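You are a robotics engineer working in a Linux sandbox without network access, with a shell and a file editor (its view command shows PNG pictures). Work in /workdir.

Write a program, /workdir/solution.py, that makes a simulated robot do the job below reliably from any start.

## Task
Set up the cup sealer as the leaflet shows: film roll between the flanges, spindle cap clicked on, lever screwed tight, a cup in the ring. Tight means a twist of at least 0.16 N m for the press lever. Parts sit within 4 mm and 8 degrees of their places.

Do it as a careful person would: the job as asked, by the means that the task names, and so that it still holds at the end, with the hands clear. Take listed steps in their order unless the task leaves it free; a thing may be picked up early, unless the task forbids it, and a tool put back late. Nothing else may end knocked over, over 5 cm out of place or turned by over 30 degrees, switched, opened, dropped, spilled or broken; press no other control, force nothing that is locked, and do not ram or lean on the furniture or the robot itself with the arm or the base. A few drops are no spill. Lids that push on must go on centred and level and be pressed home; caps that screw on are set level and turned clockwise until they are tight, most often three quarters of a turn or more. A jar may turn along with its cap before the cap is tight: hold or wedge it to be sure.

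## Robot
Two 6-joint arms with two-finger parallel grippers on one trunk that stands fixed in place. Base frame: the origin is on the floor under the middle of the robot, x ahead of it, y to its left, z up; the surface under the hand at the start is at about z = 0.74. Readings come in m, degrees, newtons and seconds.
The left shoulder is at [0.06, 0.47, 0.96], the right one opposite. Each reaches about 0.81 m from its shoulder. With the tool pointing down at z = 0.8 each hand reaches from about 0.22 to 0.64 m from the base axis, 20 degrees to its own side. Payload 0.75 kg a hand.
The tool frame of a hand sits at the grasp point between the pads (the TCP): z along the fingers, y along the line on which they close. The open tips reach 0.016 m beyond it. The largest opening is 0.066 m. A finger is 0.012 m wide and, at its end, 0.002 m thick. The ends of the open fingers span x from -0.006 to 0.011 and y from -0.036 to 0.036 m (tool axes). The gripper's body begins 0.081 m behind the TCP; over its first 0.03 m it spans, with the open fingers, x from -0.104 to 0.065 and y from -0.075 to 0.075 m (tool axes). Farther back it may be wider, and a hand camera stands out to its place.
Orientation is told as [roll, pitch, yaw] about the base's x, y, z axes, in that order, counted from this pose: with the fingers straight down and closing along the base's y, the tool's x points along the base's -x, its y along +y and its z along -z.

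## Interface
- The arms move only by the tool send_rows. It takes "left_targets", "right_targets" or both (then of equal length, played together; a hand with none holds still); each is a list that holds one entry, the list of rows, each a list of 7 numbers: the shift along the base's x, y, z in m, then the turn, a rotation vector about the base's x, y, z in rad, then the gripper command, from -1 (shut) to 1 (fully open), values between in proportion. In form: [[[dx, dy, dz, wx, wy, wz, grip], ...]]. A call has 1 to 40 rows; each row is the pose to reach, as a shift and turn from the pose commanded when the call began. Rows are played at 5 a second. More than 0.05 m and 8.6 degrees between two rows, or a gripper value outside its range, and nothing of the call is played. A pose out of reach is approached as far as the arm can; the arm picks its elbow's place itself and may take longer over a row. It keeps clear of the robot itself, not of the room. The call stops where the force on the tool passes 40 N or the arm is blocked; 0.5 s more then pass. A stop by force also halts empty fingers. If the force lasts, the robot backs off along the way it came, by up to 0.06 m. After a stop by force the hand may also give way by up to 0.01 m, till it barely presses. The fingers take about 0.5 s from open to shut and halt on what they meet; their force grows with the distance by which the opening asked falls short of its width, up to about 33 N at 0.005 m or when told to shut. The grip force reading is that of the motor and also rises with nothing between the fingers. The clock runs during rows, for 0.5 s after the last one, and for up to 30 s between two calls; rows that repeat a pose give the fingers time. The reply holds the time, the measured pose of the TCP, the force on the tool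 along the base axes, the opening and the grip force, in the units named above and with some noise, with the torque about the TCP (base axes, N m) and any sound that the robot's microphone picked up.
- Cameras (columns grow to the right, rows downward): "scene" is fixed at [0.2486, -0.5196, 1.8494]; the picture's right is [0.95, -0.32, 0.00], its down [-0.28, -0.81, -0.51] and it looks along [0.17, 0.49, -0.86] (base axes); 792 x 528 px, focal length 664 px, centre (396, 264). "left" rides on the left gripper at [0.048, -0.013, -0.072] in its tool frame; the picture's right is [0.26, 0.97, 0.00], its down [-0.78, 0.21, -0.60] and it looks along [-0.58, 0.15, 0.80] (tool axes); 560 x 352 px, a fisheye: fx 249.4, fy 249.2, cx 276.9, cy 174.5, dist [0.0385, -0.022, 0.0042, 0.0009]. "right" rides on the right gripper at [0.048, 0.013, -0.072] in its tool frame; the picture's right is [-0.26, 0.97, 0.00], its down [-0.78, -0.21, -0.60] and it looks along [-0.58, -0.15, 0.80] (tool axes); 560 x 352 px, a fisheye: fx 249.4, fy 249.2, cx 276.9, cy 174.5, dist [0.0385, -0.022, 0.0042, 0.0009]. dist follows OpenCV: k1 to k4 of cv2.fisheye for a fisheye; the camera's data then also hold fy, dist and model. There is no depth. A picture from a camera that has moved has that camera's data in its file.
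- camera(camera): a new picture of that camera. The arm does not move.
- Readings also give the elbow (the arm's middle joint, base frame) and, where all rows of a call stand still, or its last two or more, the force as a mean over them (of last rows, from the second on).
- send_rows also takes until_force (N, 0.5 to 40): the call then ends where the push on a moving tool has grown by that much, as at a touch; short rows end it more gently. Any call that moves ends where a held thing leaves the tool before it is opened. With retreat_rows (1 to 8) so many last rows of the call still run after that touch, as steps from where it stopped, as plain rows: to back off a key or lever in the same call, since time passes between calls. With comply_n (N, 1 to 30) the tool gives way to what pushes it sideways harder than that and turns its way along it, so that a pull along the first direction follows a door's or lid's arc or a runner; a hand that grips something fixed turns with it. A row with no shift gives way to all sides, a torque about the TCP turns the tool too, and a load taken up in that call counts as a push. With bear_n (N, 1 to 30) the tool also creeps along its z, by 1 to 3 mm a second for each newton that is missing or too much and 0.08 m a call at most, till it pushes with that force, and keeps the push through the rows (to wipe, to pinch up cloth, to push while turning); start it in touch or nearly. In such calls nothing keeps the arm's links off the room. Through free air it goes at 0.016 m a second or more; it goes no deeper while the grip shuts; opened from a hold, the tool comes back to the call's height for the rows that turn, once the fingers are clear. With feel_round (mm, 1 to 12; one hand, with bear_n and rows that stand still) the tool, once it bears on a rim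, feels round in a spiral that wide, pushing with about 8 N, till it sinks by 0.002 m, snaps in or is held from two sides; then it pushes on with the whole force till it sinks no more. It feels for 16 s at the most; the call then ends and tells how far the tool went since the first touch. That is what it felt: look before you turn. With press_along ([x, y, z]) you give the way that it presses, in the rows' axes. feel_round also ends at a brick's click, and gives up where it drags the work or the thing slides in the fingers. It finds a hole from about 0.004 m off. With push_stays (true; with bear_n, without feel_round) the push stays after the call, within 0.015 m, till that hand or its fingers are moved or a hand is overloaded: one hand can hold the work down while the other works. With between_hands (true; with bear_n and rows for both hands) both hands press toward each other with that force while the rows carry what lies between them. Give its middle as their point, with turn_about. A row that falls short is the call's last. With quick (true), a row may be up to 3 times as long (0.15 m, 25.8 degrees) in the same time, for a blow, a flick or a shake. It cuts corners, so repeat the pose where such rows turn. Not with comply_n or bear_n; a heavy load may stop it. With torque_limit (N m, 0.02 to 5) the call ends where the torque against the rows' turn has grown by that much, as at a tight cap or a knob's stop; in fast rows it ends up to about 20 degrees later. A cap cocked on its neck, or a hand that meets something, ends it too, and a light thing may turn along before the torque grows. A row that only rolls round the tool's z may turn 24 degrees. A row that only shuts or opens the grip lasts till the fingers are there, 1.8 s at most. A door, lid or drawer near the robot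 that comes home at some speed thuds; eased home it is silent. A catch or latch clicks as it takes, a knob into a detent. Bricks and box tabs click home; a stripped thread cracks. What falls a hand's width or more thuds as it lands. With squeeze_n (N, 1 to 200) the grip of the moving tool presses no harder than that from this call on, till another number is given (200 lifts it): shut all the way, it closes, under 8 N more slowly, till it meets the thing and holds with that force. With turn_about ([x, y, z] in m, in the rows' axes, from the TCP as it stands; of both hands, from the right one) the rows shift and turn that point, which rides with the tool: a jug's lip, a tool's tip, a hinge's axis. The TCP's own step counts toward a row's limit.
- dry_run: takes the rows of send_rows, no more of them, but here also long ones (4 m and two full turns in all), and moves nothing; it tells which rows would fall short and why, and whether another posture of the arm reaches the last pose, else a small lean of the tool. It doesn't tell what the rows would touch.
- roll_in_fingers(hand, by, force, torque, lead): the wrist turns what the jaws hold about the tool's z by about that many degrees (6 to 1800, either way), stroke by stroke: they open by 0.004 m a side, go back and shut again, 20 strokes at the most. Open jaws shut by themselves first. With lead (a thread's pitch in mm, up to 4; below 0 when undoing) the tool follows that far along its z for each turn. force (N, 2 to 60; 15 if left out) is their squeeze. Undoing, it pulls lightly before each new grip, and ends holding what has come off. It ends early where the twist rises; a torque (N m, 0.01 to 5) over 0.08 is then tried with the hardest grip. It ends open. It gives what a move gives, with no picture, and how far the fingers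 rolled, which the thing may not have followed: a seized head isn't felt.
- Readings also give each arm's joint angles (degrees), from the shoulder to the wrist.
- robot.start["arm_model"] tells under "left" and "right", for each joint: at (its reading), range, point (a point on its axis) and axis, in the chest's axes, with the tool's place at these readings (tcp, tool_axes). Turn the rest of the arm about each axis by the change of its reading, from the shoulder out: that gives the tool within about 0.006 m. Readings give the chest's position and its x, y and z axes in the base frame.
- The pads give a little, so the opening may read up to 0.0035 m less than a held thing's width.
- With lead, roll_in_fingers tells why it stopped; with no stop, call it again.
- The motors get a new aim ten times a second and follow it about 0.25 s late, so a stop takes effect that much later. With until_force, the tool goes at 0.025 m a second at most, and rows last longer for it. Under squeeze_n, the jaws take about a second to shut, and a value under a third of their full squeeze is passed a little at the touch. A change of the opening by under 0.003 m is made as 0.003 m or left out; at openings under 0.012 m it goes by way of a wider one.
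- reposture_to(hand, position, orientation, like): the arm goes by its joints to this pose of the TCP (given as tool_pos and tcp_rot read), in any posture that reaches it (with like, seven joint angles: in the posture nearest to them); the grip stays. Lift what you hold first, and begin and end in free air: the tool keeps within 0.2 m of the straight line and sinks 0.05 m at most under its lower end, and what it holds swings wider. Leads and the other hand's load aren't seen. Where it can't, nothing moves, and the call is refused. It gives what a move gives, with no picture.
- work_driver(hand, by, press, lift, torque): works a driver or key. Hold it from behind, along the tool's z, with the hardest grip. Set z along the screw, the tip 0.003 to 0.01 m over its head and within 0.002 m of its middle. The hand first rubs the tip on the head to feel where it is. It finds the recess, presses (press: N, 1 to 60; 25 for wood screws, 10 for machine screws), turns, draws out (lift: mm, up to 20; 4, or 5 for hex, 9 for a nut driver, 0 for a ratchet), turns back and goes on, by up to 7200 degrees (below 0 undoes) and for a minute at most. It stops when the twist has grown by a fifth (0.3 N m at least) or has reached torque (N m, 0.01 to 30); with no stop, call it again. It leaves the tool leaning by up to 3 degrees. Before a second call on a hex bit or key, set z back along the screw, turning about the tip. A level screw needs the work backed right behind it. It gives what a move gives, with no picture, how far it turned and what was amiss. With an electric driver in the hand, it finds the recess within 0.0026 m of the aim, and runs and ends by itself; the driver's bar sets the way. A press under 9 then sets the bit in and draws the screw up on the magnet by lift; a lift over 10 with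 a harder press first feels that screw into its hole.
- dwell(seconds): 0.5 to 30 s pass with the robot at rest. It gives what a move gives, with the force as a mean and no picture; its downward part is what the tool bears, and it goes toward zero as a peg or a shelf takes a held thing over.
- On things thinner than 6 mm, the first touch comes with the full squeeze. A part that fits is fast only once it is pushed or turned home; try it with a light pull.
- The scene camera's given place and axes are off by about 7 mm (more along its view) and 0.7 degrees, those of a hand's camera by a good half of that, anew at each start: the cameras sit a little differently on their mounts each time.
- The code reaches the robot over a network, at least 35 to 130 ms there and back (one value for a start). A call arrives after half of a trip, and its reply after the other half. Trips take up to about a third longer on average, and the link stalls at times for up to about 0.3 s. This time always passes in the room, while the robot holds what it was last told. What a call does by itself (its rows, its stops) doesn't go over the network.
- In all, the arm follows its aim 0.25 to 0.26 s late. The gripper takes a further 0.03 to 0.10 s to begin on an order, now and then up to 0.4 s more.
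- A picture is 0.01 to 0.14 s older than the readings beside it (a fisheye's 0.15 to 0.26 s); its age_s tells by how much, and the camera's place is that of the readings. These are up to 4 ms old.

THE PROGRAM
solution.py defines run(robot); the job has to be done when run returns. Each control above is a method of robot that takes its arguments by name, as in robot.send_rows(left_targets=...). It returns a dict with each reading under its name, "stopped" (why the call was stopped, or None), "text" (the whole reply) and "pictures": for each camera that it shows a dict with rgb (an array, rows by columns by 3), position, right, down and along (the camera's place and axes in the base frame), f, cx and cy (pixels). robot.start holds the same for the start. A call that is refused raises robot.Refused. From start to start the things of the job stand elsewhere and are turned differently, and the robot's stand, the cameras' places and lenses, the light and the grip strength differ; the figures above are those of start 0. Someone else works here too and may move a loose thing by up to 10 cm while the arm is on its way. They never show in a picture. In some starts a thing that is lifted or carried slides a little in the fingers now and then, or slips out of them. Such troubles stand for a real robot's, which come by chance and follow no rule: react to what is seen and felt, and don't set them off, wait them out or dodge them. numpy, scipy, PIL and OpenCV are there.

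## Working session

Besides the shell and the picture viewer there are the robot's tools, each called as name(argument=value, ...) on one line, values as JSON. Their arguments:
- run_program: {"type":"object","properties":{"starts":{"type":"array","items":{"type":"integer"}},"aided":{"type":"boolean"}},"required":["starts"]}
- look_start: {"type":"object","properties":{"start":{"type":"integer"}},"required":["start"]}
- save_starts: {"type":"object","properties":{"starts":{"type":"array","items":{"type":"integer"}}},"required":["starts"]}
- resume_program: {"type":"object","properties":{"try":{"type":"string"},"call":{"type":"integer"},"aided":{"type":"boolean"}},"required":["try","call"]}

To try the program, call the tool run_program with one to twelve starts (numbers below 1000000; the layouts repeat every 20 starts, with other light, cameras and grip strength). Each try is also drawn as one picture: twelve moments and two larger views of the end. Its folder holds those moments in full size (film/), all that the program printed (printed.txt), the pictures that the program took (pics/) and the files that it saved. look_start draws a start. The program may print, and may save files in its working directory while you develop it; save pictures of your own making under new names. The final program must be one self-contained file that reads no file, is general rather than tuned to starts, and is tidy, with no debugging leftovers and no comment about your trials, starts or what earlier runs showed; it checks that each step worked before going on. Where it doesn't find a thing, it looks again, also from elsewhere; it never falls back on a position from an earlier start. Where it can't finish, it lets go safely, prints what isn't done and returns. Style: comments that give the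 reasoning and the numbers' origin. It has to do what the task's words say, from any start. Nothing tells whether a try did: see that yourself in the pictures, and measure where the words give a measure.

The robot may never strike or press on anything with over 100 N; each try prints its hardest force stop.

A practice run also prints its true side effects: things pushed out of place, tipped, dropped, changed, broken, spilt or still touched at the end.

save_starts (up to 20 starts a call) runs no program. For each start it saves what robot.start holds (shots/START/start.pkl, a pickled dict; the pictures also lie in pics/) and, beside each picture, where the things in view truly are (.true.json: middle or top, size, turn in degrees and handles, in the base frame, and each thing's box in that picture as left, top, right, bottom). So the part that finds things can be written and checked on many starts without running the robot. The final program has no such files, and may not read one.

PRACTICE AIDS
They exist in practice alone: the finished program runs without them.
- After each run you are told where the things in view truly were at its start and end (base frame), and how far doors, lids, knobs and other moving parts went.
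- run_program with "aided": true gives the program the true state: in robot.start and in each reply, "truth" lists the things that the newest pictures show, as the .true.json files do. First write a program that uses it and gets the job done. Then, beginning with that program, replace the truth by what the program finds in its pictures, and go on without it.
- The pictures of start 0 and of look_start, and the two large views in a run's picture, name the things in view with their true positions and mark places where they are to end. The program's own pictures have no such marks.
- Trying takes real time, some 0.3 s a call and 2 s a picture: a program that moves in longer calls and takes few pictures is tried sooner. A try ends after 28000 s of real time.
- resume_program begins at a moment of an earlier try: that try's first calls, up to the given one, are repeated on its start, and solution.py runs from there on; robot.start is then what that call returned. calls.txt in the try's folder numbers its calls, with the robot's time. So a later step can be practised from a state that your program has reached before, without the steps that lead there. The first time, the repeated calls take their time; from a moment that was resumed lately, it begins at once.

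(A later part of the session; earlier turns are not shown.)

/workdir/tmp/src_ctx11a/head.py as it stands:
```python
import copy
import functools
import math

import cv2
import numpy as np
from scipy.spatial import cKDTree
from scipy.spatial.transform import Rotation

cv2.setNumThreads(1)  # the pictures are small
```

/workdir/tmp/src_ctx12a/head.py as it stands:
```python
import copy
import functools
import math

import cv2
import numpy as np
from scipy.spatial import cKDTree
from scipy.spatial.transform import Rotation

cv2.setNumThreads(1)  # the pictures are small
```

```bash
cd /workdir && for s in 89 95 96; do echo "#### $s"; sed -n '/===== roller/,/===== winder/p' runs/053_start$s/log.txt | grep -E "DROP|FIND.*True|choose|PRINT|finder|close_fit" | cut -c1-170; done; echo; sed -n '/===== outer/,/===== roller/p' runs/053_start96/log.txt | grep -E "DROP|FIND.*True|choose|handover|PRINT|finder|close_fit|HOLD|settle" | cut -c1-190
```

```text
#### 89
1053.3 choose roller -0.04 left 0 p [ -5.2   4.3 -56.2] z [ 0.7 -0.6 -0.3]
1071.2   fit f079 fit<close_fit share 0.57 agree 0.57 (0.57/100) z [-0.5  0.2 -0.4  0.3 -0.2 -0.2] sealer 0.67/162
1071.2 choose roller -0.08 left 0 p [-4.5  5.4 58. ] z [ 0.6 -0.8  0. ]
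1079.7   fit f080 fit<close_fit share 0.54 agree 0.53 (0.57/101 0.49/53) z [ 0.  -0.  -0.   0.   0.   0.4] sealer 0.67/162 -
1083.9   fit f081 fit<close_fit share 0.52 agree 0.51 (0.57/101 0.49/53 0.48/72) z [-0.1  0.  -0.1  0.1 -0.  -0. ] sealer 0.67/162 - -
1091.7 PRINT roller: the fingers closed to 0 mm on the roller | take<pick<bring<install
1220.8 FIND find_on_sealer roller True [448.4  89.3 875.4] [   0.1 -100.    -0.8]
1220.8 choose roller 0.14 left 0 p [-4.5 -5.4  0. ] z [0.6 0.8 0. ]
1241.7   fit f109 fit<close_fit share 0.63 agree 0.63 (0.63/50) z [-0.1  0.  -0.1 -0.3 -0.  -0.2] sealer 0.76/571
1241.7 choose roller -0.01 left 0 p [ -4.3  -5.2 -23.2] z [ 0.6  0.7 -0.3]
1248.4   fit f110 fit<close_fit share 0.66 agree 0.66 (0.62/51 0.70/61) z [-0.1  0.  -0.   0.8 -0.2 -1.3] sealer 0.76/571 0.73/314
1255.4   fit f111 fit<close_fit share 0.68 agree 0.65 (0.23/9 0.72/58 0.70/67) z [-0.2  0.  -0.2  0.1 -0.4 -0.2] sealer 0.76/571 0.73/314 0.70/230
1257.3 PRINT roller: the left arm was stopped: stopped in row 6 (left hand): the force on the tool passed its limit at 44 N (the readings are from after the stop); the co
1307.0 FIND find_on_sealer roller True [448.6  88.2 874.7] [  0.1 100.    0.3]
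1307.0 choose roller 0.11 left 0 p [-4.5  5.4  0. ] z [ 0.6 -0.8  0. ]
1325.5   fit f130 fit<close_fit share 0.62 agree 0.62 (0.62/50) z [ 0.  -0.  -0.  -0.2 -0.1 -0.1] sealer 0.75/554
1325.5 choose roller -0.01 left 0 p [-4.3  5.2 23.2] z [ 0.6 -0.7  0.3]
1331.8   fit f131 fit<close_fit share 0.64 agree 0.64 (0.60/51 0.68/61) z [ 0.1 -0.   0.1  0.8  0.1 -1.2] sealer 0.75/554 0.73/291
1338.7   fit f132 fit<close_fit share 0.61 agree 0.60 (0.20/7 0.64/29 0.66/41) z [ 0.  -0.   0.  -0.1  0.5 -0. ] sealer 0.75/554 0.73/291 0.73/230
1340.6 PRINT roller: the left arm was stopped: stopped in row 6 (left hand): the force on the tool passed its limit at 44 N (the readings are from after the stop); the co
1392.8 FIND find_on_sealer roller True [444.6  89.  879. ] [  2.4 -99.9  -3.2]
1392.8 choose roller 0.23 left 0 p [-5.4 -4.5  0. ] z [0.8 0.6 0. ]
1411.5   fit f151 fit<close_fit share 0.53 agree 0.53 (0.53/67) z [ 0.1  0.  -0.6  1.2  0.6  0.1] sealer 0.72/517
1411.5 choose roller 0.19 left 0 p [-5.4 -4.5  0. ] z [0.8 0.6 0. ]
1422.7   fit f152 fit<close_fit share 0.58 agree 0.52 (0.23/24 0.75/49) z [-0.3 -0.   0.4 -1.2 -1.3 -0.6] sealer 0.72/517 0.75/243
1425.1   fit f153 fit<close_fit share 0.76 agree 0.76 (0.74/4 0.74/48 0.77/55) z [-0.3 -0.  -0.2  0.8  0.2 -1.4] sealer 0.72/517 0.75/243 0.73/163
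1430.4 PRINT roller: something holds the left hand back | settle<g<take<pick<bring<install
1430.4 PRINT FAILED giving up on the roller | install<install<run
#### 95
 992.1 choose roller 0.78 left 0 p [-6.6  2.4 58. ] z [ 0.9 -0.3  0. ]
1013.1   fit f068 fit<close_fit share 0.55 agree 0.55 (0.55/122) z [-0.1 -0.1 -0.2 -0.8 -0.7 -0.9] sealer 0.67/59
1013.1 choose roller 0.78 left 0 p [-6.6  2.4 58. ] z [ 0.9 -0.3  0. ]
1026.1   fit f069 fit<close_fit share 0.56 agree 0.56 (0.56/134 0.56/102) z [ 0.5  0.3 -0.   0.3 -0.1  0.5] sealer 0.67/59 -
1030.2   fit f070 fit<close_fit share 0.54 agree 0.54 (0.55/135 0.52/103 0.53/116) z [-0.2 -0.1 -0.   0.1  0.1  0.3] sealer 0.67/59 - -
1039.0 DROP roller [695.7 347.  819.4]
1041.9 PRINT roller: injected drop | follow<trace<line<g<pick<bring<install
1127.6   finder f081 share 0.56 colour 0.92 score 0.83
1127.6 FIND find_anywhere roller True [822.  618.5 747.5] [-91.2  41.   -2.5]
1127.6 PRINT roller: neither hand can get hold of the roller | pick<bring<install
1173.5   finder f084 share 0.65 colour 0.99 score 1.11
1173.5 FIND find_near roller True [834.6 613.4 746.9] [-92.   39.    4.5]
1173.5 PRINT roller: neither hand can get hold of the roller | pick<bring<install
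1208.9   finder f086 share 0.64 colour 0.99 score 1.12
1208.9 FIND find_near roller True [834.3 613.6 745.4] [ 92.2 -38.7  -1.7]
1208.9 PRINT roller: neither hand can get hold of the roller | pick<bring<install
1208.9 PRINT FAILED giving up on the roller | install<install<run
#### 96
 957.5 choose roller 0.78 left 0 p [-6.1  3.5 58. ] z [ 0.9 -0.5  0. ]
 969.5   fit f116 fit<close_fit share 0.56 agree 0.56 (0.56/101) z [ 0.6  0.1  0.2  0.2 -0.  -0.2] sealer 0.73/64
 969.5 choose roller 0.79 left 0 p [-6.1  3.5 58. ] z [ 0.9 -0.5  0. ]
 979.1   fit f117 fit<close_fit share 0.54 agree 0.54 (0.55/101 0.54/103) z [-0.3 -0.  -0.2  0.1 -0.   0.1] sealer 0.73/64 -
 983.0   fit f118 fit<close_fit share 0.54 agree 0.54 (0.52/101 0.56/104 0.55/117) z [-0.7 -0.1 -0.4  0.1 -0.  -0. ] sealer 0.73/64 - -
 991.6 DROP roller [695.9 302.7 816.3]
 994.3 PRINT roller: injected drop | follow<trace<line<g<pick<bring<install
1009.0   finder f124 share 0.42 colour 0.60 score 0.70
1009.0 FIND find_near roller True [518.9 537.3 763.8] [-99.7  -5.6   5.5]
1009.0 choose roller 0.78 left 0 p [-4.5 -5.4 58. ] z [0.6 0.8 0. ]
1023.6   fit f125 fit<close_fit share 0.19 agree 0.19 (0.19/122) z [-0.1  0.5 -1.  -0.6  1.8 -0. ] sealer -
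1023.6 PRINT roller: the roller is not where it was | close_fit<pick<bring<install
1038.3   finder f131 share 0.43 colour 0.59 score 0.81
1038.3 FIND find_near roller True [565.4 541.1 763.5] [-99.5   0.8  -9.9]
1038.3 choose roller 0.60 left 0 p [-10.6   0.  -27.8] z [ 1.  -0.   0.3]
1056.0   fit f132 fit<close_fit share 0.34 agree 0.34 (0.34/97) z [-0.   0.   0.3  0.7  1.1 -0.4] sealer 0.71/49
1056.0 PRINT roller: the roller is not where it was | close_fit<pick<bring<install
1189.3 FIND find_on_sealer roller True [453.7  91.1 878.9] [  2.4 -99.9  -3.1]
1189.3 choose roller 0.11 left 0 p [-6.1 -3.5  0. ] z [0.9 0.5 0. ]
1207.3   fit f161 fit<close_fit share 0.50 agree 0.50 (0.50/63) z [-0.1  0.  -0.5  1.2 -0.6 -0. ] sealer 0.74/545
1207.3 choose roller 0.02 left 0 p [-9.5 -5.5  0. ] z [0.9 0.5 0. ]
1224.0   fit f162 fit<close_fit share 0.80 agree 0.80 (0.70/3 0.81/53) z [-0.2 -0.   0.1 -0.4 -0.  -0.3] sealer 0.74/545 0.73/343
1226.6   fit f163 fit<close_fit share 0.78 agree 0.78 (0.69/3 0.79/53 0.78/61) z [-0.5 -0.  -0.2  0.1  0.1 -0.4] sealer 0.74/545 0.73/343 0.74/205
1231.8 PRINT roller: something holds the left hand back | settle<g<take<pick<bring<install
1231.8 PRINT FAILED giving up on the roller | install<install<run

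 593.2 choose outer flange 0.96 right 1 p [-3.9  0.7 20.9] z [ 0.5 -0.1 -0.9]
 611.8   fit f087 fit<close_fit share 0.70 agree 0.70 (0.70/168) z [ 0.2 -0.2  0.  -0.4 -0.7  0.2] sealer 0.74/225
 611.8 choose outer flange 0.96 right 1 p [-4.8  1.8 20.1] z [ 0.6 -0.2 -0.8]
 620.7   fit f088 fit<close_fit share 0.75 agree 0.74 (0.70/168 0.79/238) z [ 0.2 -0.2  0.  -0.1 -0.2  0.3] sealer 0.74/225 0.74/245
 624.5   settle [0.4 0.  1.4]
 624.5   fit f089 fit<close_fit share 0.75 agree 0.74 (0.70/168 0.79/239 0.75/255) z [ 0.1 -0.1  0.1 -0.  -0.  -0. ] sealer 0.74/225 0.74/245 0.74/253
 628.7   settle [-0.4  0.7  0.9]
 632.6 DROP outer flange [ 444.1 -163.4  842.3]
 635.3 PRINT outer flange: injected drop | follow<trace<line<g<pick<bring<install
 651.1   finder f093 share 0.68 colour 0.90 score 1.04
 651.1 FIND find_near outer flange True [ 459.6 -117.   758. ] [  8.1   1.3 -99.7]
 651.1 choose outer flange -2.45 right 2 p [20.5 19.  -8. ] z [0. 0. 1.]
 659.3   fit f094 fit<close_fit share 0.67 agree 0.67 (0.67/195) z [-0.2  1.7  0.  -0.4 -0.3  2.1] sealer 0.78/131
 659.3 choose outer flange -2.45 right 2 p [23.5 15.1 -8. ] z [0. 0. 1.]
 667.1   fit f095 fit<close_fit share 0.67 agree 0.67 (0.67/194 0.66/205) z [-0.2  0.3 -0.   0.1 -0.   0.1] sealer 0.78/131 0.75/106
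 669.8   settle [ 0.5 -0.8  1.1]
 669.8   fit f096 fit<close_fit share 0.66 agree 0.66 (0.67/195 0.66/208 0.65/179) z [0.  0.2 0.  0.  0.  0. ] sealer 0.78/131 0.75/106 0.67/58
 675.3   settle [1.8 1.1 2.6]
 680.2   HOLD True turn [-1.   0.5  0.4] shift [-2.9 -0.9  0.2]
 680.2 handover outer flange 1.23 from right at [ 340.6   81.6 1042.1] [-0.1  0.9 -0.5] family 1 p [-6.5  3.8 16.7] z [ 0.8 -0.5 -0.3]
 701.4   HOLD True turn [-1.2  1.  -0. ] shift [-0.1 -0.7 -0.2]
 706.5   fit f099 fit<close_fit share 0.49 agree 0.49 (0.54/162 0.45/220) z [ 0.   0.   0.   0.  -0.  -0.3] sealer 0.73/542 0.71/364
 710.3   settle [0.1 1.6 0.5]
 710.3   fit f100 fit<close_fit share 0.46 agree 0.47 (0.54/162 0.46/222 0.41/251) z [-0.1 -0.   0.  -0.   0.1 -0.2] sealer 0.73/542 0.71/364 0.70/320
 713.2   settle [ 0.7  0.9 -0.1]
 715.0 PRINT outer flange: the fingers closed to 0 mm on the outer flange | take<hand_over<put<bring<install
 717.7 handover outer flange 1.23 from right at [ 392.2   45.3 1024.1] [-0.4  0.9 -0.3] family 1 p [-6.5  3.8 16.7] z [ 0.8 -0.5 -0.3]
 739.9   HOLD True turn [-0.4  1.1 -0.1] shift [ 0.7  0.1 -1. ]
 747.5   fit f102 fit<close_fit share 0.49 agree 0.50 (0.55/136 0.45/214) z [-0.1 -0.   0.  -0.1 -0.1 -0.5] sealer 0.71/482 0.74/421
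 749.9   settle [0.1 0.7 1. ]
 749.9   fit f103 fit<close_fit share 0.45 agree 0.46 (0.55/135 0.45/214 0.40/247) z [-0. -0. -0.  0.  0. -0.] sealer 0.71/482 0.74/421 0.73/351
 754.3   settle [-0.4 -0.3  0.9]
 756.0 PRINT outer flange: the fingers closed to 0 mm on the outer flange | take<hand_over<put<bring<install
 803.5   HOLD True turn [-0.3 -0.7 -0.1] shift [1.1 1.2 1.3]
 807.8   settle [ 0.   0.1 -0.3]
 830.8   finder f107 share 0.73 colour 0.87 score 1.00
 830.8 FIND find_near outer flange True [ 456.8 -117.2  760.8] [   0.5    1.  -100. ]
 830.8 choose outer flange -2.45 right 2 p [-27.2  -6.2  -8. ] z [0. 0. 1.]
 840.7   fit f108 fit<close_fit share 0.66 agree 0.66 (0.66/195) z [-0.4  0.3  0.  -0.1 -0.2  1. ] sealer 0.76/148
 840.7 choose outer flange -2.45 right 2 p [20.5 19.  -8. ] z [0. 0. 1.]
 844.0   fit f109 fit<close_fit share 0.64 agree 0.64 (0.66/195 0.62/194) z [-0.1  0.   0.   0.1 -0.   0.1] sealer 0.76/148 0.76/106
 846.6   settle [-0.5  0.8  0.7]
 846.6   fit f110 fit<close_fit share 0.64 agree 0.64 (0.66/195 0.62/193 0.65/184) z [ 0.  -0.1  0.   0.1  0.  -0. ] sealer 0.76/148 0.76/106 0.74/75
 852.1   settle [2.  1.8 2.1]
 857.0   HOLD True turn [-0.5 -0.2  0.5] shift [-4.2 -0.9 -1.1]
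 857.0 handover outer flange 1.23 from right at [ 383.    57.8 1026.4] [-0.4  0.9 -0.3] family 1 p [-7.1  2.6 16.7] z [ 0.9 -0.3 -0.3]
 877.6   HOLD True turn [-0.6  1.6 -0.1] shift [-0.3 -1.3 -0.8]
 884.5   fit f113 fit<close_fit share 0.48 agree 0.49 (0.53/151 0.46/223) z [ 0.   0.  -0.   0.2 -0.1 -0.5] sealer 0.73/505 0.74/408
 886.9   settle [-1.1 -0.3 -0.6]
 886.9   fit f114 fit<close_fit share 0.45 agree 0.46 (0.52/152 0.46/223 0.40/250) z [-0.  -0.   0.  -0.1  0.1  0. ] sealer 0.73/505 0.74/408 0.74/439
 889.8   settle [-0.2  0.8 -0.6]
 891.6 PRINT outer flange: the fingers closed to 0 mm on the outer flange | take<hand_over<put<bring<install
 891.6 PRINT FAILED giving up on the outer flange | install<install<run
 935.5   HOLD True turn [-0.5 -0.6 -0.1] shift [1.2 1.3 1.4]
 941.2   settle [ 1.   0.5 -0.1]
```

```bash
cd /workdir && cat build.sh && ls src && wc -l src/[a-z]_*.py && ./build.sh && wc -l solution.py && python3 -c "import ast;ast.parse(open('solution.py').read())" && cat sm.sh lg.sh
```

```text
#!/bin/bash
# build.sh [extra files]: solution.py = modules + extras
cd /workdir; cat src/head.py src/[a-z]_*.py "$@" > solution.py; python3 -m py_compile solution.py
a_geom.py
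b_shape.py
base0.py
c_view.py
d_arm.py
dbg.py
drops.py
e_models.py
exp1.py
exp2.py
exp3.py
exp4.py
exp5.py
exp6.py
exp7.py
exp8.py
exp9.py
f_room.py
force.py
g_calibration.py
h_hand.py
head.py
i_scene.py
j_parts.py
k_kit.py
l_plan.py
m_bench.py
n_job.py
try1.py
try2.py
   103 src/a_geom.py
   161 src/b_shape.py
   274 src/c_view.py
    82 src/d_arm.py
   146 src/e_models.py
   111 src/f_room.py
    80 src/g_calibration.py
   325 src/h_hand.py
    40 src/i_scene.py
   218 src/j_parts.py
   131 src/k_kit.py
   231 src/l_plan.py
   217 src/m_bench.py
   509 src/n_job.py
  2628 total
2639 solution.py
#!/bin/bash
# sm.sh 036: incidents of all starts of a run
for d in /workdir/runs/$1_start*; do echo "#### $(basename $d) $(grep -c 'PRINT done' $d/log.txt) done, $(tail -1 $d/log.txt | cut -c1-7) s, narrow routes $(grep -c ROUTE $d/log.txt)"; grep -E "PRINT [^d]|TEXT heard: [^s]|HOLD False|enter False|caught False|Traceback" $d/log.txt | sed 's/the commanded pose is now the measured one//; s/(the readings are from after the stop)//' | cut -c1-${2:-210} | head -${3:-14}; done
#!/bin/bash
# lg.sh 027_start5 [pattern]: key lines of a log
grep -E "${2:-=====|PRINT|MEASURE|choose|slide |enter|poke|stroke|thread|TEXT heard|SNAP end}" /workdir/runs/$1/log.txt | cut -c1-${3:-150}
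```

```bash
cd /workdir && cat src/m_bench.py
```

```text
# ---------------------------------------------------------------- looking

class Bench:
    """The two hands and what they know of the table."""

    def __init__(self, robot):
        self.robot, self.room, self.calibration = robot, Room(), Calibration()
        self.hands = [Hand(robot, side, self.room, self.calibration) for side in ("right", "left")]
        self.hands[0].other, self.hands[1].other = self.hands[::-1]
        self.parts, self.block = make_parts(), make_block()
        self.whim = 0.0  # how much chance has a say in the choice of views, so that a second try differs from the first

    def use(self, hand):
        """One arm works at a time; the other waits."""
        if hand.other.held is None:
            hand.other.park()
        return hand

    def peek(self, hand, postures):
        """A picture from the first of these postures that can be reached, as a list of one view or none."""
        hand.grip = OPEN
        for narrow in (False, True):
            for q in postures[:1] if narrow else postures[:40:8]:
                try:
                    hand.travel(q, narrow=narrow)
                except NoPath:
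                    continue
                return [hand.look()]
        return []

    def tour(self, hand):
        """Pictures of the sealer in unlike postures, for the calibration."""
        side, views, used = -SENSE[self.use(hand).side], [], [hand.q]
        for target, way in (((-0.03, 0, 0.18), (0.5, -0.6 * side, -0.6)), ((0.03, 0.06 * side, 0.2), (0.1, -0.7 * side, -0.7)),
                            ((-0.08, 0, 0.15), (0.4, -0.8 * side, -0.5))):
            Q = viewpoints(hand, apply(self.calibration.sealer(), target), [way], (0.3, 0.36))
            views += self.peek(hand, sorted(Q, key=lambda q: -min(norm(q - u) for u in used)) if views else Q)
            used.append(hand.q)
        return views

    def sweep(self, hand, scatter=0.0):
        """Pictures of the hand's side of the table."""
        places = np.array([(0.34, 0.2), (0.52, 0.22), (0.68, 0.22), (0.66, 0.42), (0.5, 0.42), (0.34, 0.4)])
        places = places * (1, -SENSE[self.use(hand).side]) + (0, self.calibration.sealer()[1, 3])
        return sum((self.overlook(hand, place) for place in self.room.lots.normal(places, scatter)), [])

    def overlook(self, hand, place):
        target, ways = np.array([*place, TABLE + 0.01]), np.array([(0, 0, -1), (0.25, 0, -1), (0.5, 0, -1)])
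        hidden = [self.room.hidden(target - 0.34 * way, target[None], self.room.own[hand.side])[0] for way in ways]
        return self.peek(hand, viewpoints(hand, target, ways, (0.34, 0.38), 0.1 * np.arange(3) + hidden))

    def look_round(self):
        """Each hand's pictures of the sealer and of its side of the table, planned from a picture of the scene."""
        for _ in range(3):
            scene = View(self.robot.camera(camera="scene")["pictures"]["scene"])
            place, share = find_sealer(scene)
            self.calibration.begin(place)
            self.room.things.update(sealer=(SEALER, self.calibration.sealer()), leaflet=(LEAFLET, find_leaflet(scene)))
            self.room.floor = TABLE + 0.21  # until the parts are known, the hands stay above the tallest of them
            try:
                for step in (Hand.look, Hand.park):
                    for hand in self.hands:
                        step(hand)
                if share > 0.35:
                    seen = {hand: self.tour(hand) + self.sweep(hand) for hand in self.hands}
                    if all(any(view.fit for view in views) for views in seen.values()):
                        self.room.floor = TABLE
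                        return seen
            except Trouble as trouble:
                print("looking round: %s" % trouble)
        raise Trouble("the sealer can't be found")

    def survey(self):
        """Find every part."""
        seen = self.look_round()
        for hand, views in seen.items():
            for view in views:
                view.pose = self.calibration.tool(hand.side, view.read[hand.side]) @ hand.mount
                view.doubt = np.diag(Calibration.LEFT_OVER)
        self.room.things["leaflet"] = (LEAFLET, refit_leaflet(seen[self.hands[0]], self.room.things["leaflet"][1]))
        for hand, views in seen.items():
            for view in views:
                view.blockers.update({name: self.room.things[name] for name in ("sealer", "leaflet")})
            hand.wood = wood_tone(views)
            for view in views:
                view.wood = hand.wood
        finder = Finder(sum(seen.values(), []))
        for part in self.parts + [self.block]:
            self.find(finder, part, False)
        inner, _, outer = self.parts[:3]
        # The flanges come lying the way they go on, hubs apart.
        if inner.pose is not None and outer.pose is not None and inner.pose[1, 2] < outer.pose[1, 2]:
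            first = inner.pose
            self.record(inner, outer.pose, True)
            self.record(outer, first, True)

    def find(self, finder, part, fallen=True):
        fit = finder.find(part, [p for p in self.parts + [self.block] if p is not part and p.name in self.room.things], fallen)
        if fit is None:
            return False
        # From afar, the two ends of the roll and of the cap look alike. They come with the roll's mark and the cap's
        # closed end to the right, and a part that has been shifted is taken to point much as it did.
        before = EY if part.pose is None else part.pose[:3, 2]
        self.record(part, part.reversed(fit.pose) if part.ends_alike and fit.pose[:3, 2] @ before < 0 else fit.pose, True)
        for view in finder.views:
            view.blockers[part.name] = (part.shape, part.pose)
        return True

    def search(self, finder, part):
        """Find a part that has fallen or been moved, and anew any other on the table that it may have upset."""
        for other in self.parts[self.parts.index(part) + 1:]:
            if other.pose is not None:
                fit = other.fit(finder.best_views(other, other.pose), other.pose, 3 * MM, 3 * DEG)
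                if sum(fit.sizes) > 100 and not fit.believable:
                    self.find(finder, other)
        return self.find(finder, part)

    def find_near(self, part):
        middle, hand = part.middle[:2], self.use(self.nearest(part))
        places = middle + grid((-0.07, 0.07), (-0.07, 0.07))[[0, 1, 3, 2]] + self.room.lots.normal(0, 0.05 * self.whim, (4, 2))
        views = sum((self.overlook(hand, place) for place in places), [])
        return bool(views) and self.search(Finder(views, middle - 0.25, middle + 0.25), part)

    def find_anywhere(self, part):
        return self.search(Finder(self.sweep(self.hands[0], 0.03) + self.sweep(self.hands[1], 0.03)), part)

    def find_in_seat(self, part):
        """Look all along the part's way into its seat."""
        trial, views = copy.copy(part), []
        places = [self.calibration.sealer() @ part.seat.short_by(d) for d in np.arange(0, part.seat.mouth, 0.008)]
        trial.pose = min(places, key=lambda T: 0 if part.pose is None else apart(T, part.pose)[0])
        for _ in range(2):
            views += self.side_view(self.use(self.nearest(trial)), trial, [unit(trial.middle - view.pose[:3, 3]) for view in views])
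        return self.adopt(part, views, places)

    def find_on_sealer(self, part):
        """Look on the tray and on the top. Both are as grey as some parts, so here the edges alone propose places."""
        sealer, places, views = self.calibration.sealer(), [], []
        for hand in self.hands:
            for target, way in (((-0.09, 0, 0.14), (0.5, 0.4, -0.8)), ((0.04, 0, 0.24), (0.4, 0.5, -0.8))):
                way = np.array(way) * (1, SENSE[hand.side], 1)
                views += self.peek(self.use(hand), viewpoints(hand, apply(sealer, target), [way], (0.3, 0.36)))
        moves = shifts(grid(*[np.arange(-0.08, 0.081, 0.004)] * 2, [0]))
        for x, z in ((-100, TRAY_TOP), (50, BODY_TOP)):
            for lie in part.falls + part.lies[:part.rest is None]:
                found = []
                for spin in part.spins(lie, 6):
                    T = sealer @ upright(x, z) @ pose(rot_z(spin)) @ shift(-apply(lie, part.centre) * (1, 1, 0)) @ lie
                    scores = sum(Outline(view, part.shape, T, (part.name,)).scores(moves, 2, 60) for view in views)
                    found.append((scores.max(), moves[scores.argmax()] @ T))
                places += [T for _, T in sorted(found, key=lambda item: -item[0])[:3]]
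        return self.adopt(part, views, places)

    def adopt(self, part, views, places):
        """Record the best fit near any of these places on the sealer. The sealer's own edges bear out a fair share
        of any shape, so a fit has to be the better the farther it strays and the less of it shows."""
        fits = [(part.fit(views, T, *np.array([4 * MM, 3 * DEG, 3 * MM, 4 * DEG]) * doubt), T)
                for T in places if views for doubt in (1, 2.5)]
        fits = [(fit.agreement - 6 * apart(fit.pose, T)[0], fit.pose) for fit, T in fits
                if fit.believable and fit.agreement > 0.5 + 5 / fit.support]
        if fits:
            self.record(part, max(fits, key=lambda item: item[0])[1])
        return bool(fits)

    def tell_way_up(self, part):
        """From above a flat part looks much the same upside down; a picture from the side tells."""
        views = self.side_view(self.use(self.nearest(part)), part, [EZ])
        if views:
            same, other = (part.fit(views, T, 3 * MM, 2.5 * DEG) for T in (part.pose, part.reversed(part.pose)))
            if other.believable and other.share > same.share + 0.02:
                self.record(part, other.pose)

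    def nearest(self, part):
        return self.hands[int(part.middle[1] > self.calibration.sealer()[1, 3])]

    def holder(self, part):
        return next((hand for hand in self.hands if hand.held is part), None)

    def record(self, part, T, on_table=False):
        part.pose = T
        self.room.things[part.name] = (part.shape, T)
        if self.holder(part):
            part.in_hand = inv(self.holder(part).tool) @ T
        if on_table and part.on_rest(T):
            self.room.things[part.name + " rest"] = part.its_rest()

    def side_view(self, hand, part, unlike=(), target=None):
        """A close picture that shows much of a part, along a way well apart from the given ones."""
        target = part.middle if target is None else target
        ways = np.array([(math.cos(a) * math.cos(b), math.sin(a) * math.cos(b), -math.sin(b))
                         for b, count in ((88 * DEG, 1), (62 * DEG, 8), (40 * DEG, 14), (20 * DEG, 18))
                         for a in np.arange(count) * 2 * math.pi / count])
        own = [name for name in self.room.things if name.startswith(hand.side)]
        costs, shown = self.room.lots.uniform(0, self.whim, len(ways)), np.zeros(len(ways))
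        for k, way in enumerate(ways):
            eye = target - 0.25 * way
            local = apply(inv(part.pose), eye)
            points, tangents, lengths, _ = (column[::3] for column in part.shape.edges(local))
            lengths = lengths * np.linalg.norm(np.cross(tangents, unit(local - part.centre)), axis=1)
            shown[k] = lengths[part.shape.clear | ~part.shape.hides(local, points)].sum()
            hidden = self.room.hidden(eye, apply(part.pose, points), (*own, part.name)).mean()
            alike = max([0] + [1 - math.sqrt(max(0, 1 - (way @ other) ** 2)) / 0.75 for other in unlike])
            costs[k] += 1.5 * hidden + 1.2 * alike
        costs += 3 * np.maximum(0.5 - shown / shown.max(), 0)  # end-on, a rod shows next to nothing
        return self.peek(hand, viewpoints(hand, target, ways, (0.18, 0.23, 0.29, 0.36), costs))

    def close_fit(self, hand, part, views):
        """Fit a resting part in views of which the last is the hand's present one. Also gives the pose for that hand's use."""
        fit = part.fit(views, part.pose, 3 * MM, 2.5 * DEG, 2 * MM, 2 * DEG)
        if not fit.believable or fit.supports[-1] < 0.25 * fit.sizes[-1] - 5:
            raise Trouble("the %s is not where it was" % part.name)
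        if part.hollow and part.mouth_evidence(views, fit.pose) < -0.25:
            self.record(part, part.reversed(fit.pose))
            raise Trouble("the %s lies the other way round" % part.name)
        self.record(part, fit.pose)
        return hand.tool @ hand.mount @ inv(views[-1].pose) @ fit.seen[-1]
```

```bash
cd /workdir && sed -n 1,260p src/n_job.py
```

```text
# ---------------------------------------------------------------- picking, placing and fastening

NEAR_ENOUGH = 2.5 * MM  # of the 4 mm that the task allows; the pictures measure to about 1.5 mm
TIGHT = 0.16  # N m
ATTEMPTS = 8  # for each part


class Job(Bench):
    """The steps that bring a part from the table into its seat."""

    # -- picking

    def take(self, hand, part, grips, in_part, views):
        """Grip a part that has just been seen in these views."""
        back = shift((0, 0, -STAND_OFF))
        hand.grip = grips.opening
        hand.missed.append(part.pose @ in_part)  # until it has worked
        self.use(hand).travel(hand.posture(part.pose @ in_part @ back))
        views = views + [hand.look()]
        tool = self.close_fit(hand, part, views) @ in_part
        hand.line(tool @ shift((0, 0, -0.025)))
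        hand.settle(tool @ shift((0, 0, -0.025)), along=tool[:3, 2], tolerance=1.5 * MM, tries=2)
        tool = self.close_fit(hand, part, views + [hand.look()]) @ in_part  # it may have been moved meanwhile
        hand.line(tool, 0.03)
        hand.settle(tool, tolerance=1.5 * MM, tries=2)
        hand.shut(grips)
        if not hand.at_width():
            raise Trouble("the fingers closed to %.0f mm on the %s" % (hand.opening / MM, part.name))
        hand.missed.pop()
        hand.held, hand.other.held, part.in_hand = part, None, inv(in_part)
        part.in_hand[[0, 2], 3] += apply(inv(hand.tool), tool[:3, 3])[[0, 2]]

    def let_go(self, hand):
        """Open the fingers if they are shut on something, and draw them back."""
        if hand.grip == 0 and hand.opening > 0.7 * MM:
            hand.set_grip(0.0)  # what is still pressed would spring away
            hand.set_grip(min(hand.opening + 0.013, OPEN), 4)
        hand.held = None
        hand.line(hand.tool @ shift((0, 0, -STAND_OFF)), 0.05)

    def check_hold(self, hand, views):
        """Find how the held part sits in the fingers. The pictures are true to the sealer, so what the hand's own
        readings err by is taken up here too."""
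        part, tool, carried = hand.held, hand.tool, []
        if not hand.holds():
            raise Trouble("the %s has slipped out of the fingers" % part.name)
        for view in views:
            # The hand may have moved since a picture was taken; the picture moves with it.
            move = tool @ inv(self.calibration.tool(hand.side, view.read[hand.side]))
            carried.append(copy.copy(view))
            carried[-1].pose = move @ view.pose
            carried[-1].blockers = {name: (shape, move @ T) for name, (shape, T) in view.blockers.items()}
        # Flat pads leave it free to slide along them and to turn about the line on which they close.
        fits = [track(carried, part.shape, tool, np.diag([1.5 * DEG, 3 * DEG * slip, 1.5 * DEG, 2.5 * MM * slip, 1.2 * MM, 2.5 * MM * slip]),
                      part.in_hand, (part.name,)) for slip in (1, 2, 4)]
        fit = fits[np.argmax([fit.agreement - doubt for fit, doubt in zip(fits, (0, 0.04, 0.07))])]
        if fit.agreement < 0.45 or fit.support < 15:
            return False
        part.in_hand = inv(tool) @ fit.pose
        hand.announce()
        return True

    def watch(self, hand, target):
        """Have the idle hand look at the held part from two sides, and then make way."""
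        views = [hand.look()]
        for _ in range(2):
            views += self.side_view(hand.other, hand.held, [unit(target - v.pose[:3, 3]) for v in views[1:]], target)
        self.use(hand)
        if not self.check_hold(hand, views):
            raise Trouble("the %s is not in the fingers as it was" % hand.held.name)

    def pick(self, part, seat):
        rating, hand, grips, in_part = choose_grip(self.hands, part, seat)
        if rating > HOPELESS:
            views = self.side_view(self.use(hand), part, [(part.pose @ in_part @ hand.mount)[:3, 2]]) or [hand.look()]
            self.close_fit(hand, part, views)
            rating, hand, grips, in_part = choose_grip([hand], part, seat)
        if rating < HOPELESS:
            raise Trouble("neither hand can get hold of the %s" % part.name)
        self.take(hand, part, grips, in_part, views)
        part.origin, part.fastened, hand.clicked, hand.other.clicked = part.pose, False, False, False
        hand.friction.doubt(0.2 * DEG)
        hand.line(shift(EZ * LIFT) @ hand.tool, 0.04)
        self.check_hold(hand, [hand.look()])
        return hand

    def hand_over(self, giver, seat):
        part, taker = giver.held, giver.other
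        rating, tool, grips, in_part = choose_handover(giver, seat)
        if rating < HOPELESS:
            raise Trouble("held like this, the %s can't be handed over" % part.name)
        self.use(giver).travel(giver.posture(tool))
        views = self.side_view(taker, part, [(part.pose @ in_part @ taker.mount)[:3, 2]])
        self.check_hold(giver, [giver.look()] + views)
        self.take(taker, part, grips, in_part, views)
        self.let_go(giver)
        self.check_hold(taker, [taker.look()])
        return taker

    # -- placing

    def put(self, hand, seat):
        """Put the held part in the mouth of a seat; gives the guide along which it goes on."""
        part = hand.held
        for passes in range(4):
            ratings = rate_placing(hand, part, seat, spun(part, inv(part.in_hand)[None]), hand.grips)[..., 0]
            variant, k = best_index(ratings)
            if ratings[variant, k] > TIGHTEST:
                break
            if passes == 3:
                raise Trouble("held like this, the %s can't be put in" % part.name)
            hand = self.hand_over(hand, seat)
        guide = Guide(hand, seat, spun(part, np.eye(4)[None])[k, 0], variant)
        self.use(hand).travel(hand.posture(shift(self.calibration.sealer()[:3, :3] @ seat.aside) @ guide.tool(seat.mouth + RUN_UP)))
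        for attempt in range(3):
            self.watch(hand, apply(part.pose, seat.nose))
            if seat.aside.any():
                hand.line(guide.tool(seat.mouth + RUN_UP), 0.04)
            hand.line(guide.tool(seat.mouth + 0.006), 0.03)
            hand.settle(guide.tool(seat.mouth + 0.006), guide.nose, along=guide.way, tries=4)
            if seat.railed:
                return guide.tuck(0.0)
            if guide.enter() and (not seat.turn or guide.catch_thread()):
                return guide
            hand.line(guide.tool(seat.mouth + RUN_UP), 0.03)
        raise Trouble("the %s doesn't go in" % part.name)

    def set_down(self, hand, seat):
        guide = self.put(hand, seat)
        guide.slide(0.0, 1.0)
        self.let_go(guide.hand)
        self.record(guide.part, guide.part.pose, True)

    def free_places(self, part, near):
        """For each way in which a part can lie on the bare table, the poses near a given one at which it has room."""
        for lie in part.falls + part.lies * (part.rest is None):
            poses = [on_table(*(apply(near, part.centre)[:2] + (x, y)), yaw) @ lie
                     for x, y, yaw in grid((-0.04, 0, 0.04, 0.08), (-0.04, 0, 0.04), part.spins(lie, 30))]
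            points = part.shape.balls[:, :3]
            yield [T for T in poses if min(self.room.distance(apply(T, points) + rise * EZ, (part.name, "furniture"), -1).min()
                                           for rise in (0.008, 0.02)) > 0.015]

    def table_seat(self, places):
        """A seat made of (pose on the table, worth)."""
        places = [(inv(self.calibration.sealer()) @ T, worth) for T, worth in places]
        return Seat(places[0][0], -EZ, 0, others=places[1:])

    def turn_round(self, part):
        """Set a part down again, turned so that a grip serves for putting it in, if one grip can bring that about."""
        trial, places = copy.copy(part), []
        for poses in self.free_places(part, part.pose):
            found = []
            for trial.pose in poses:
                rating = min(1.0, choose_grip(self.hands, trial, part.entry)[0])
                found.append((trial.pose, rating - 2 * norm((trial.middle - part.middle)[:2])))
            places += sorted((place for place in found if place[1] > 0), key=lambda place: -place[1])[:12]
        seat = self.table_seat(places) if places else None
        if seat and choose_grip(self.hands, part, seat)[0] > ASTRAY:
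            self.set_down(self.pick(part, seat), seat)

    def bring(self, part):
        """Take a part from the table and leave it in its seat, or safely on the way into it."""
        hand = self.holder(part)
        if hand is None:
            if choose_grip(self.hands, part, part.entry)[0] < (ASTRAY if part.is_round else 0.3):
                self.turn_round(part)
            hand = self.pick(part, part.entry)
        guide = self.put(hand, part.entry)
        if part.fastening != "thread":
            if part.entry is not part.seat:
                guide = Guide(guide.hand, part.seat, np.eye(4))
            guide.slide(guide.furthest())
        if not self.on_its_way(part):
            raise Trouble("the %s sticks before it is safe to let go" % part.name)
        self.let_go(guide.hand)

    # -- bringing it home

    def miss(self, part):
        """How far a part is short of its seat, how far aside of the way into it, and by what angle it is tilted."""
        sealer = self.calibration.sealer()
        place, way = sealer @ part.seat.place, sealer[:3, :3] @ part.seat.way
        miss = apply(place, part.centre) - part.middle
        tilt = math.acos(min(1.0, abs(place[:3, 2] @ part.pose[:3, 2]))) if part.is_round else apart(place, part.pose)[1]
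        return miss @ way, norm(miss - way * (miss @ way)), tilt

    def on_its_way(self, part):
        """Whether a part is so far into its seat that it stays there when let go."""
        short, aside, tilt = self.miss(part)
        limit = max(part.seat.safe + 0.006, 0 if self.holder(part) else part.seat.mouth - 0.006)
        return -0.012 < short < limit and aside < 0.012 and tilt < 15 * DEG

    def measure(self, hand, part, doubt=1.0):
        """Fit a part that is on its way in the hand's present picture and one from aside; gives these views."""
        views = [hand.look()]
        for _ in range(3):
            views += self.side_view(hand, part, [unit(part.middle - view.pose[:3, 3]) for view in views])
            fit = part.fit(views, part.pose, *np.array([3 * MM, 3 * DEG, 3 * MM, 3 * DEG]) * doubt)
            if fit.believable:
                self.record(part, fit.pose)
                return views
            doubt = 2.5
        raise Trouble("the %s isn't seen where it was put" % part.name)

    def poke(self, part, short, views):
        """Push a part on with a fingertip."""
        poke = max((Poke(hand, part, short) for hand in self.hands), key=lambda poke: poke.merit)
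        if poke.merit < -1:
            raise Trouble("neither hand can push the %s further" % part.name)
        hand, planned = self.use(poke.hand), part.pose
        hand.set_grip(part.spread)
        before, back = shift(-Poke.GAP * poke.way), shift((0, 0, -STAND_OFF))
        hand.travel(hand.posture(before @ poke.path[0] @ back))
        change = shift(apply(self.close_fit(hand, part, views + [hand.look()]), part.centre) - apply(planned, part.centre))
        path = [change @ T for T in poke.path]
        for tool in (between(before @ path[0], before @ path[0] @ back, 0.5), before @ path[0]):
            hand.line(tool, 0.03)
            hand.settle(tool, tolerance=1.5 * MM, tries=2)
        hand.trace([before @ path[0]] + [between(a, b, share) for a, b in zip([before @ path[0]] + path, path) for share in (0.5, 1)], poke.way)
        if poke.end == 0:
            press_home(hand, part, path[-1], poke.way, (14, 18, 22, 26, 30))  # for more the waist motor is too weak
        self.record(part, shift((short - poke.end) * poke.way) @ part.pose)
        hand.set_grip(part.spread)
        beyond, aside = overshoot(hand, path[-1], poke.way)
        if beyond > 0.005 and norm(aside) > 0.012:  # the fingertip has slipped past the part, and would drag it back
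            hand.line(shift(0.008 * unit(aside)) @ hand.tool, 0.02)
            hand.line(before @ shift(-beyond * poke.way) @ hand.tool, 0.02)
        hand.trace([before @ T for T in path[::-1]])
        hand.line(before @ path[0] @ back, 0.04)
        return hand

    def slide_on(self, part, short, views):
        """Take a part further by a new grip."""
        rating, end, hand, grips, in_part = choose_slide(self.hands, part, short)
        if rating < -1:
            raise Trouble("neither hand can take the %s further" % part.name)
        self.take(hand, part, grips, in_part, views)
        guide = Guide(hand, part.seat, spin_of(part, inv(self.calibration.sealer() @ part.seat.place) @ part.pose))
        (guide.tuck(guide.short) if part.entry.railed else guide).slide(end)
        self.let_go(hand)
        return hand

    def screw(self, part, short, views):
        """Turn the lever in by strokes from the side, as no hand reaches it from above.

        Once it is home the pads slip on its handle at 0.2 to 0.4 N m, which is tight and strips nothing. The twist is what
        the motors give at the end of a stroke beyond what they give for the same stroke with open fingers."""
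        angle, hand, in_part = choose_stroke(self.hands, part)
        grips = part.grips[0]
        self.take(hand, part, grips, in_part, views)
        start, centre = hand.tool, part.middle
        hand.held = None  # the boss bears it

        def stroke(opening, end):
            hand.set_grip(opening)
            if opening == 0 and abs(hand.opening - grips.width) > 0.004:
                raise Trouble("the fingers have missed the %s" % part.name)
            hand.swing(start, centre, (0, end), np.zeros(3), ease=False)
            torque = hand.torque(centre)
```

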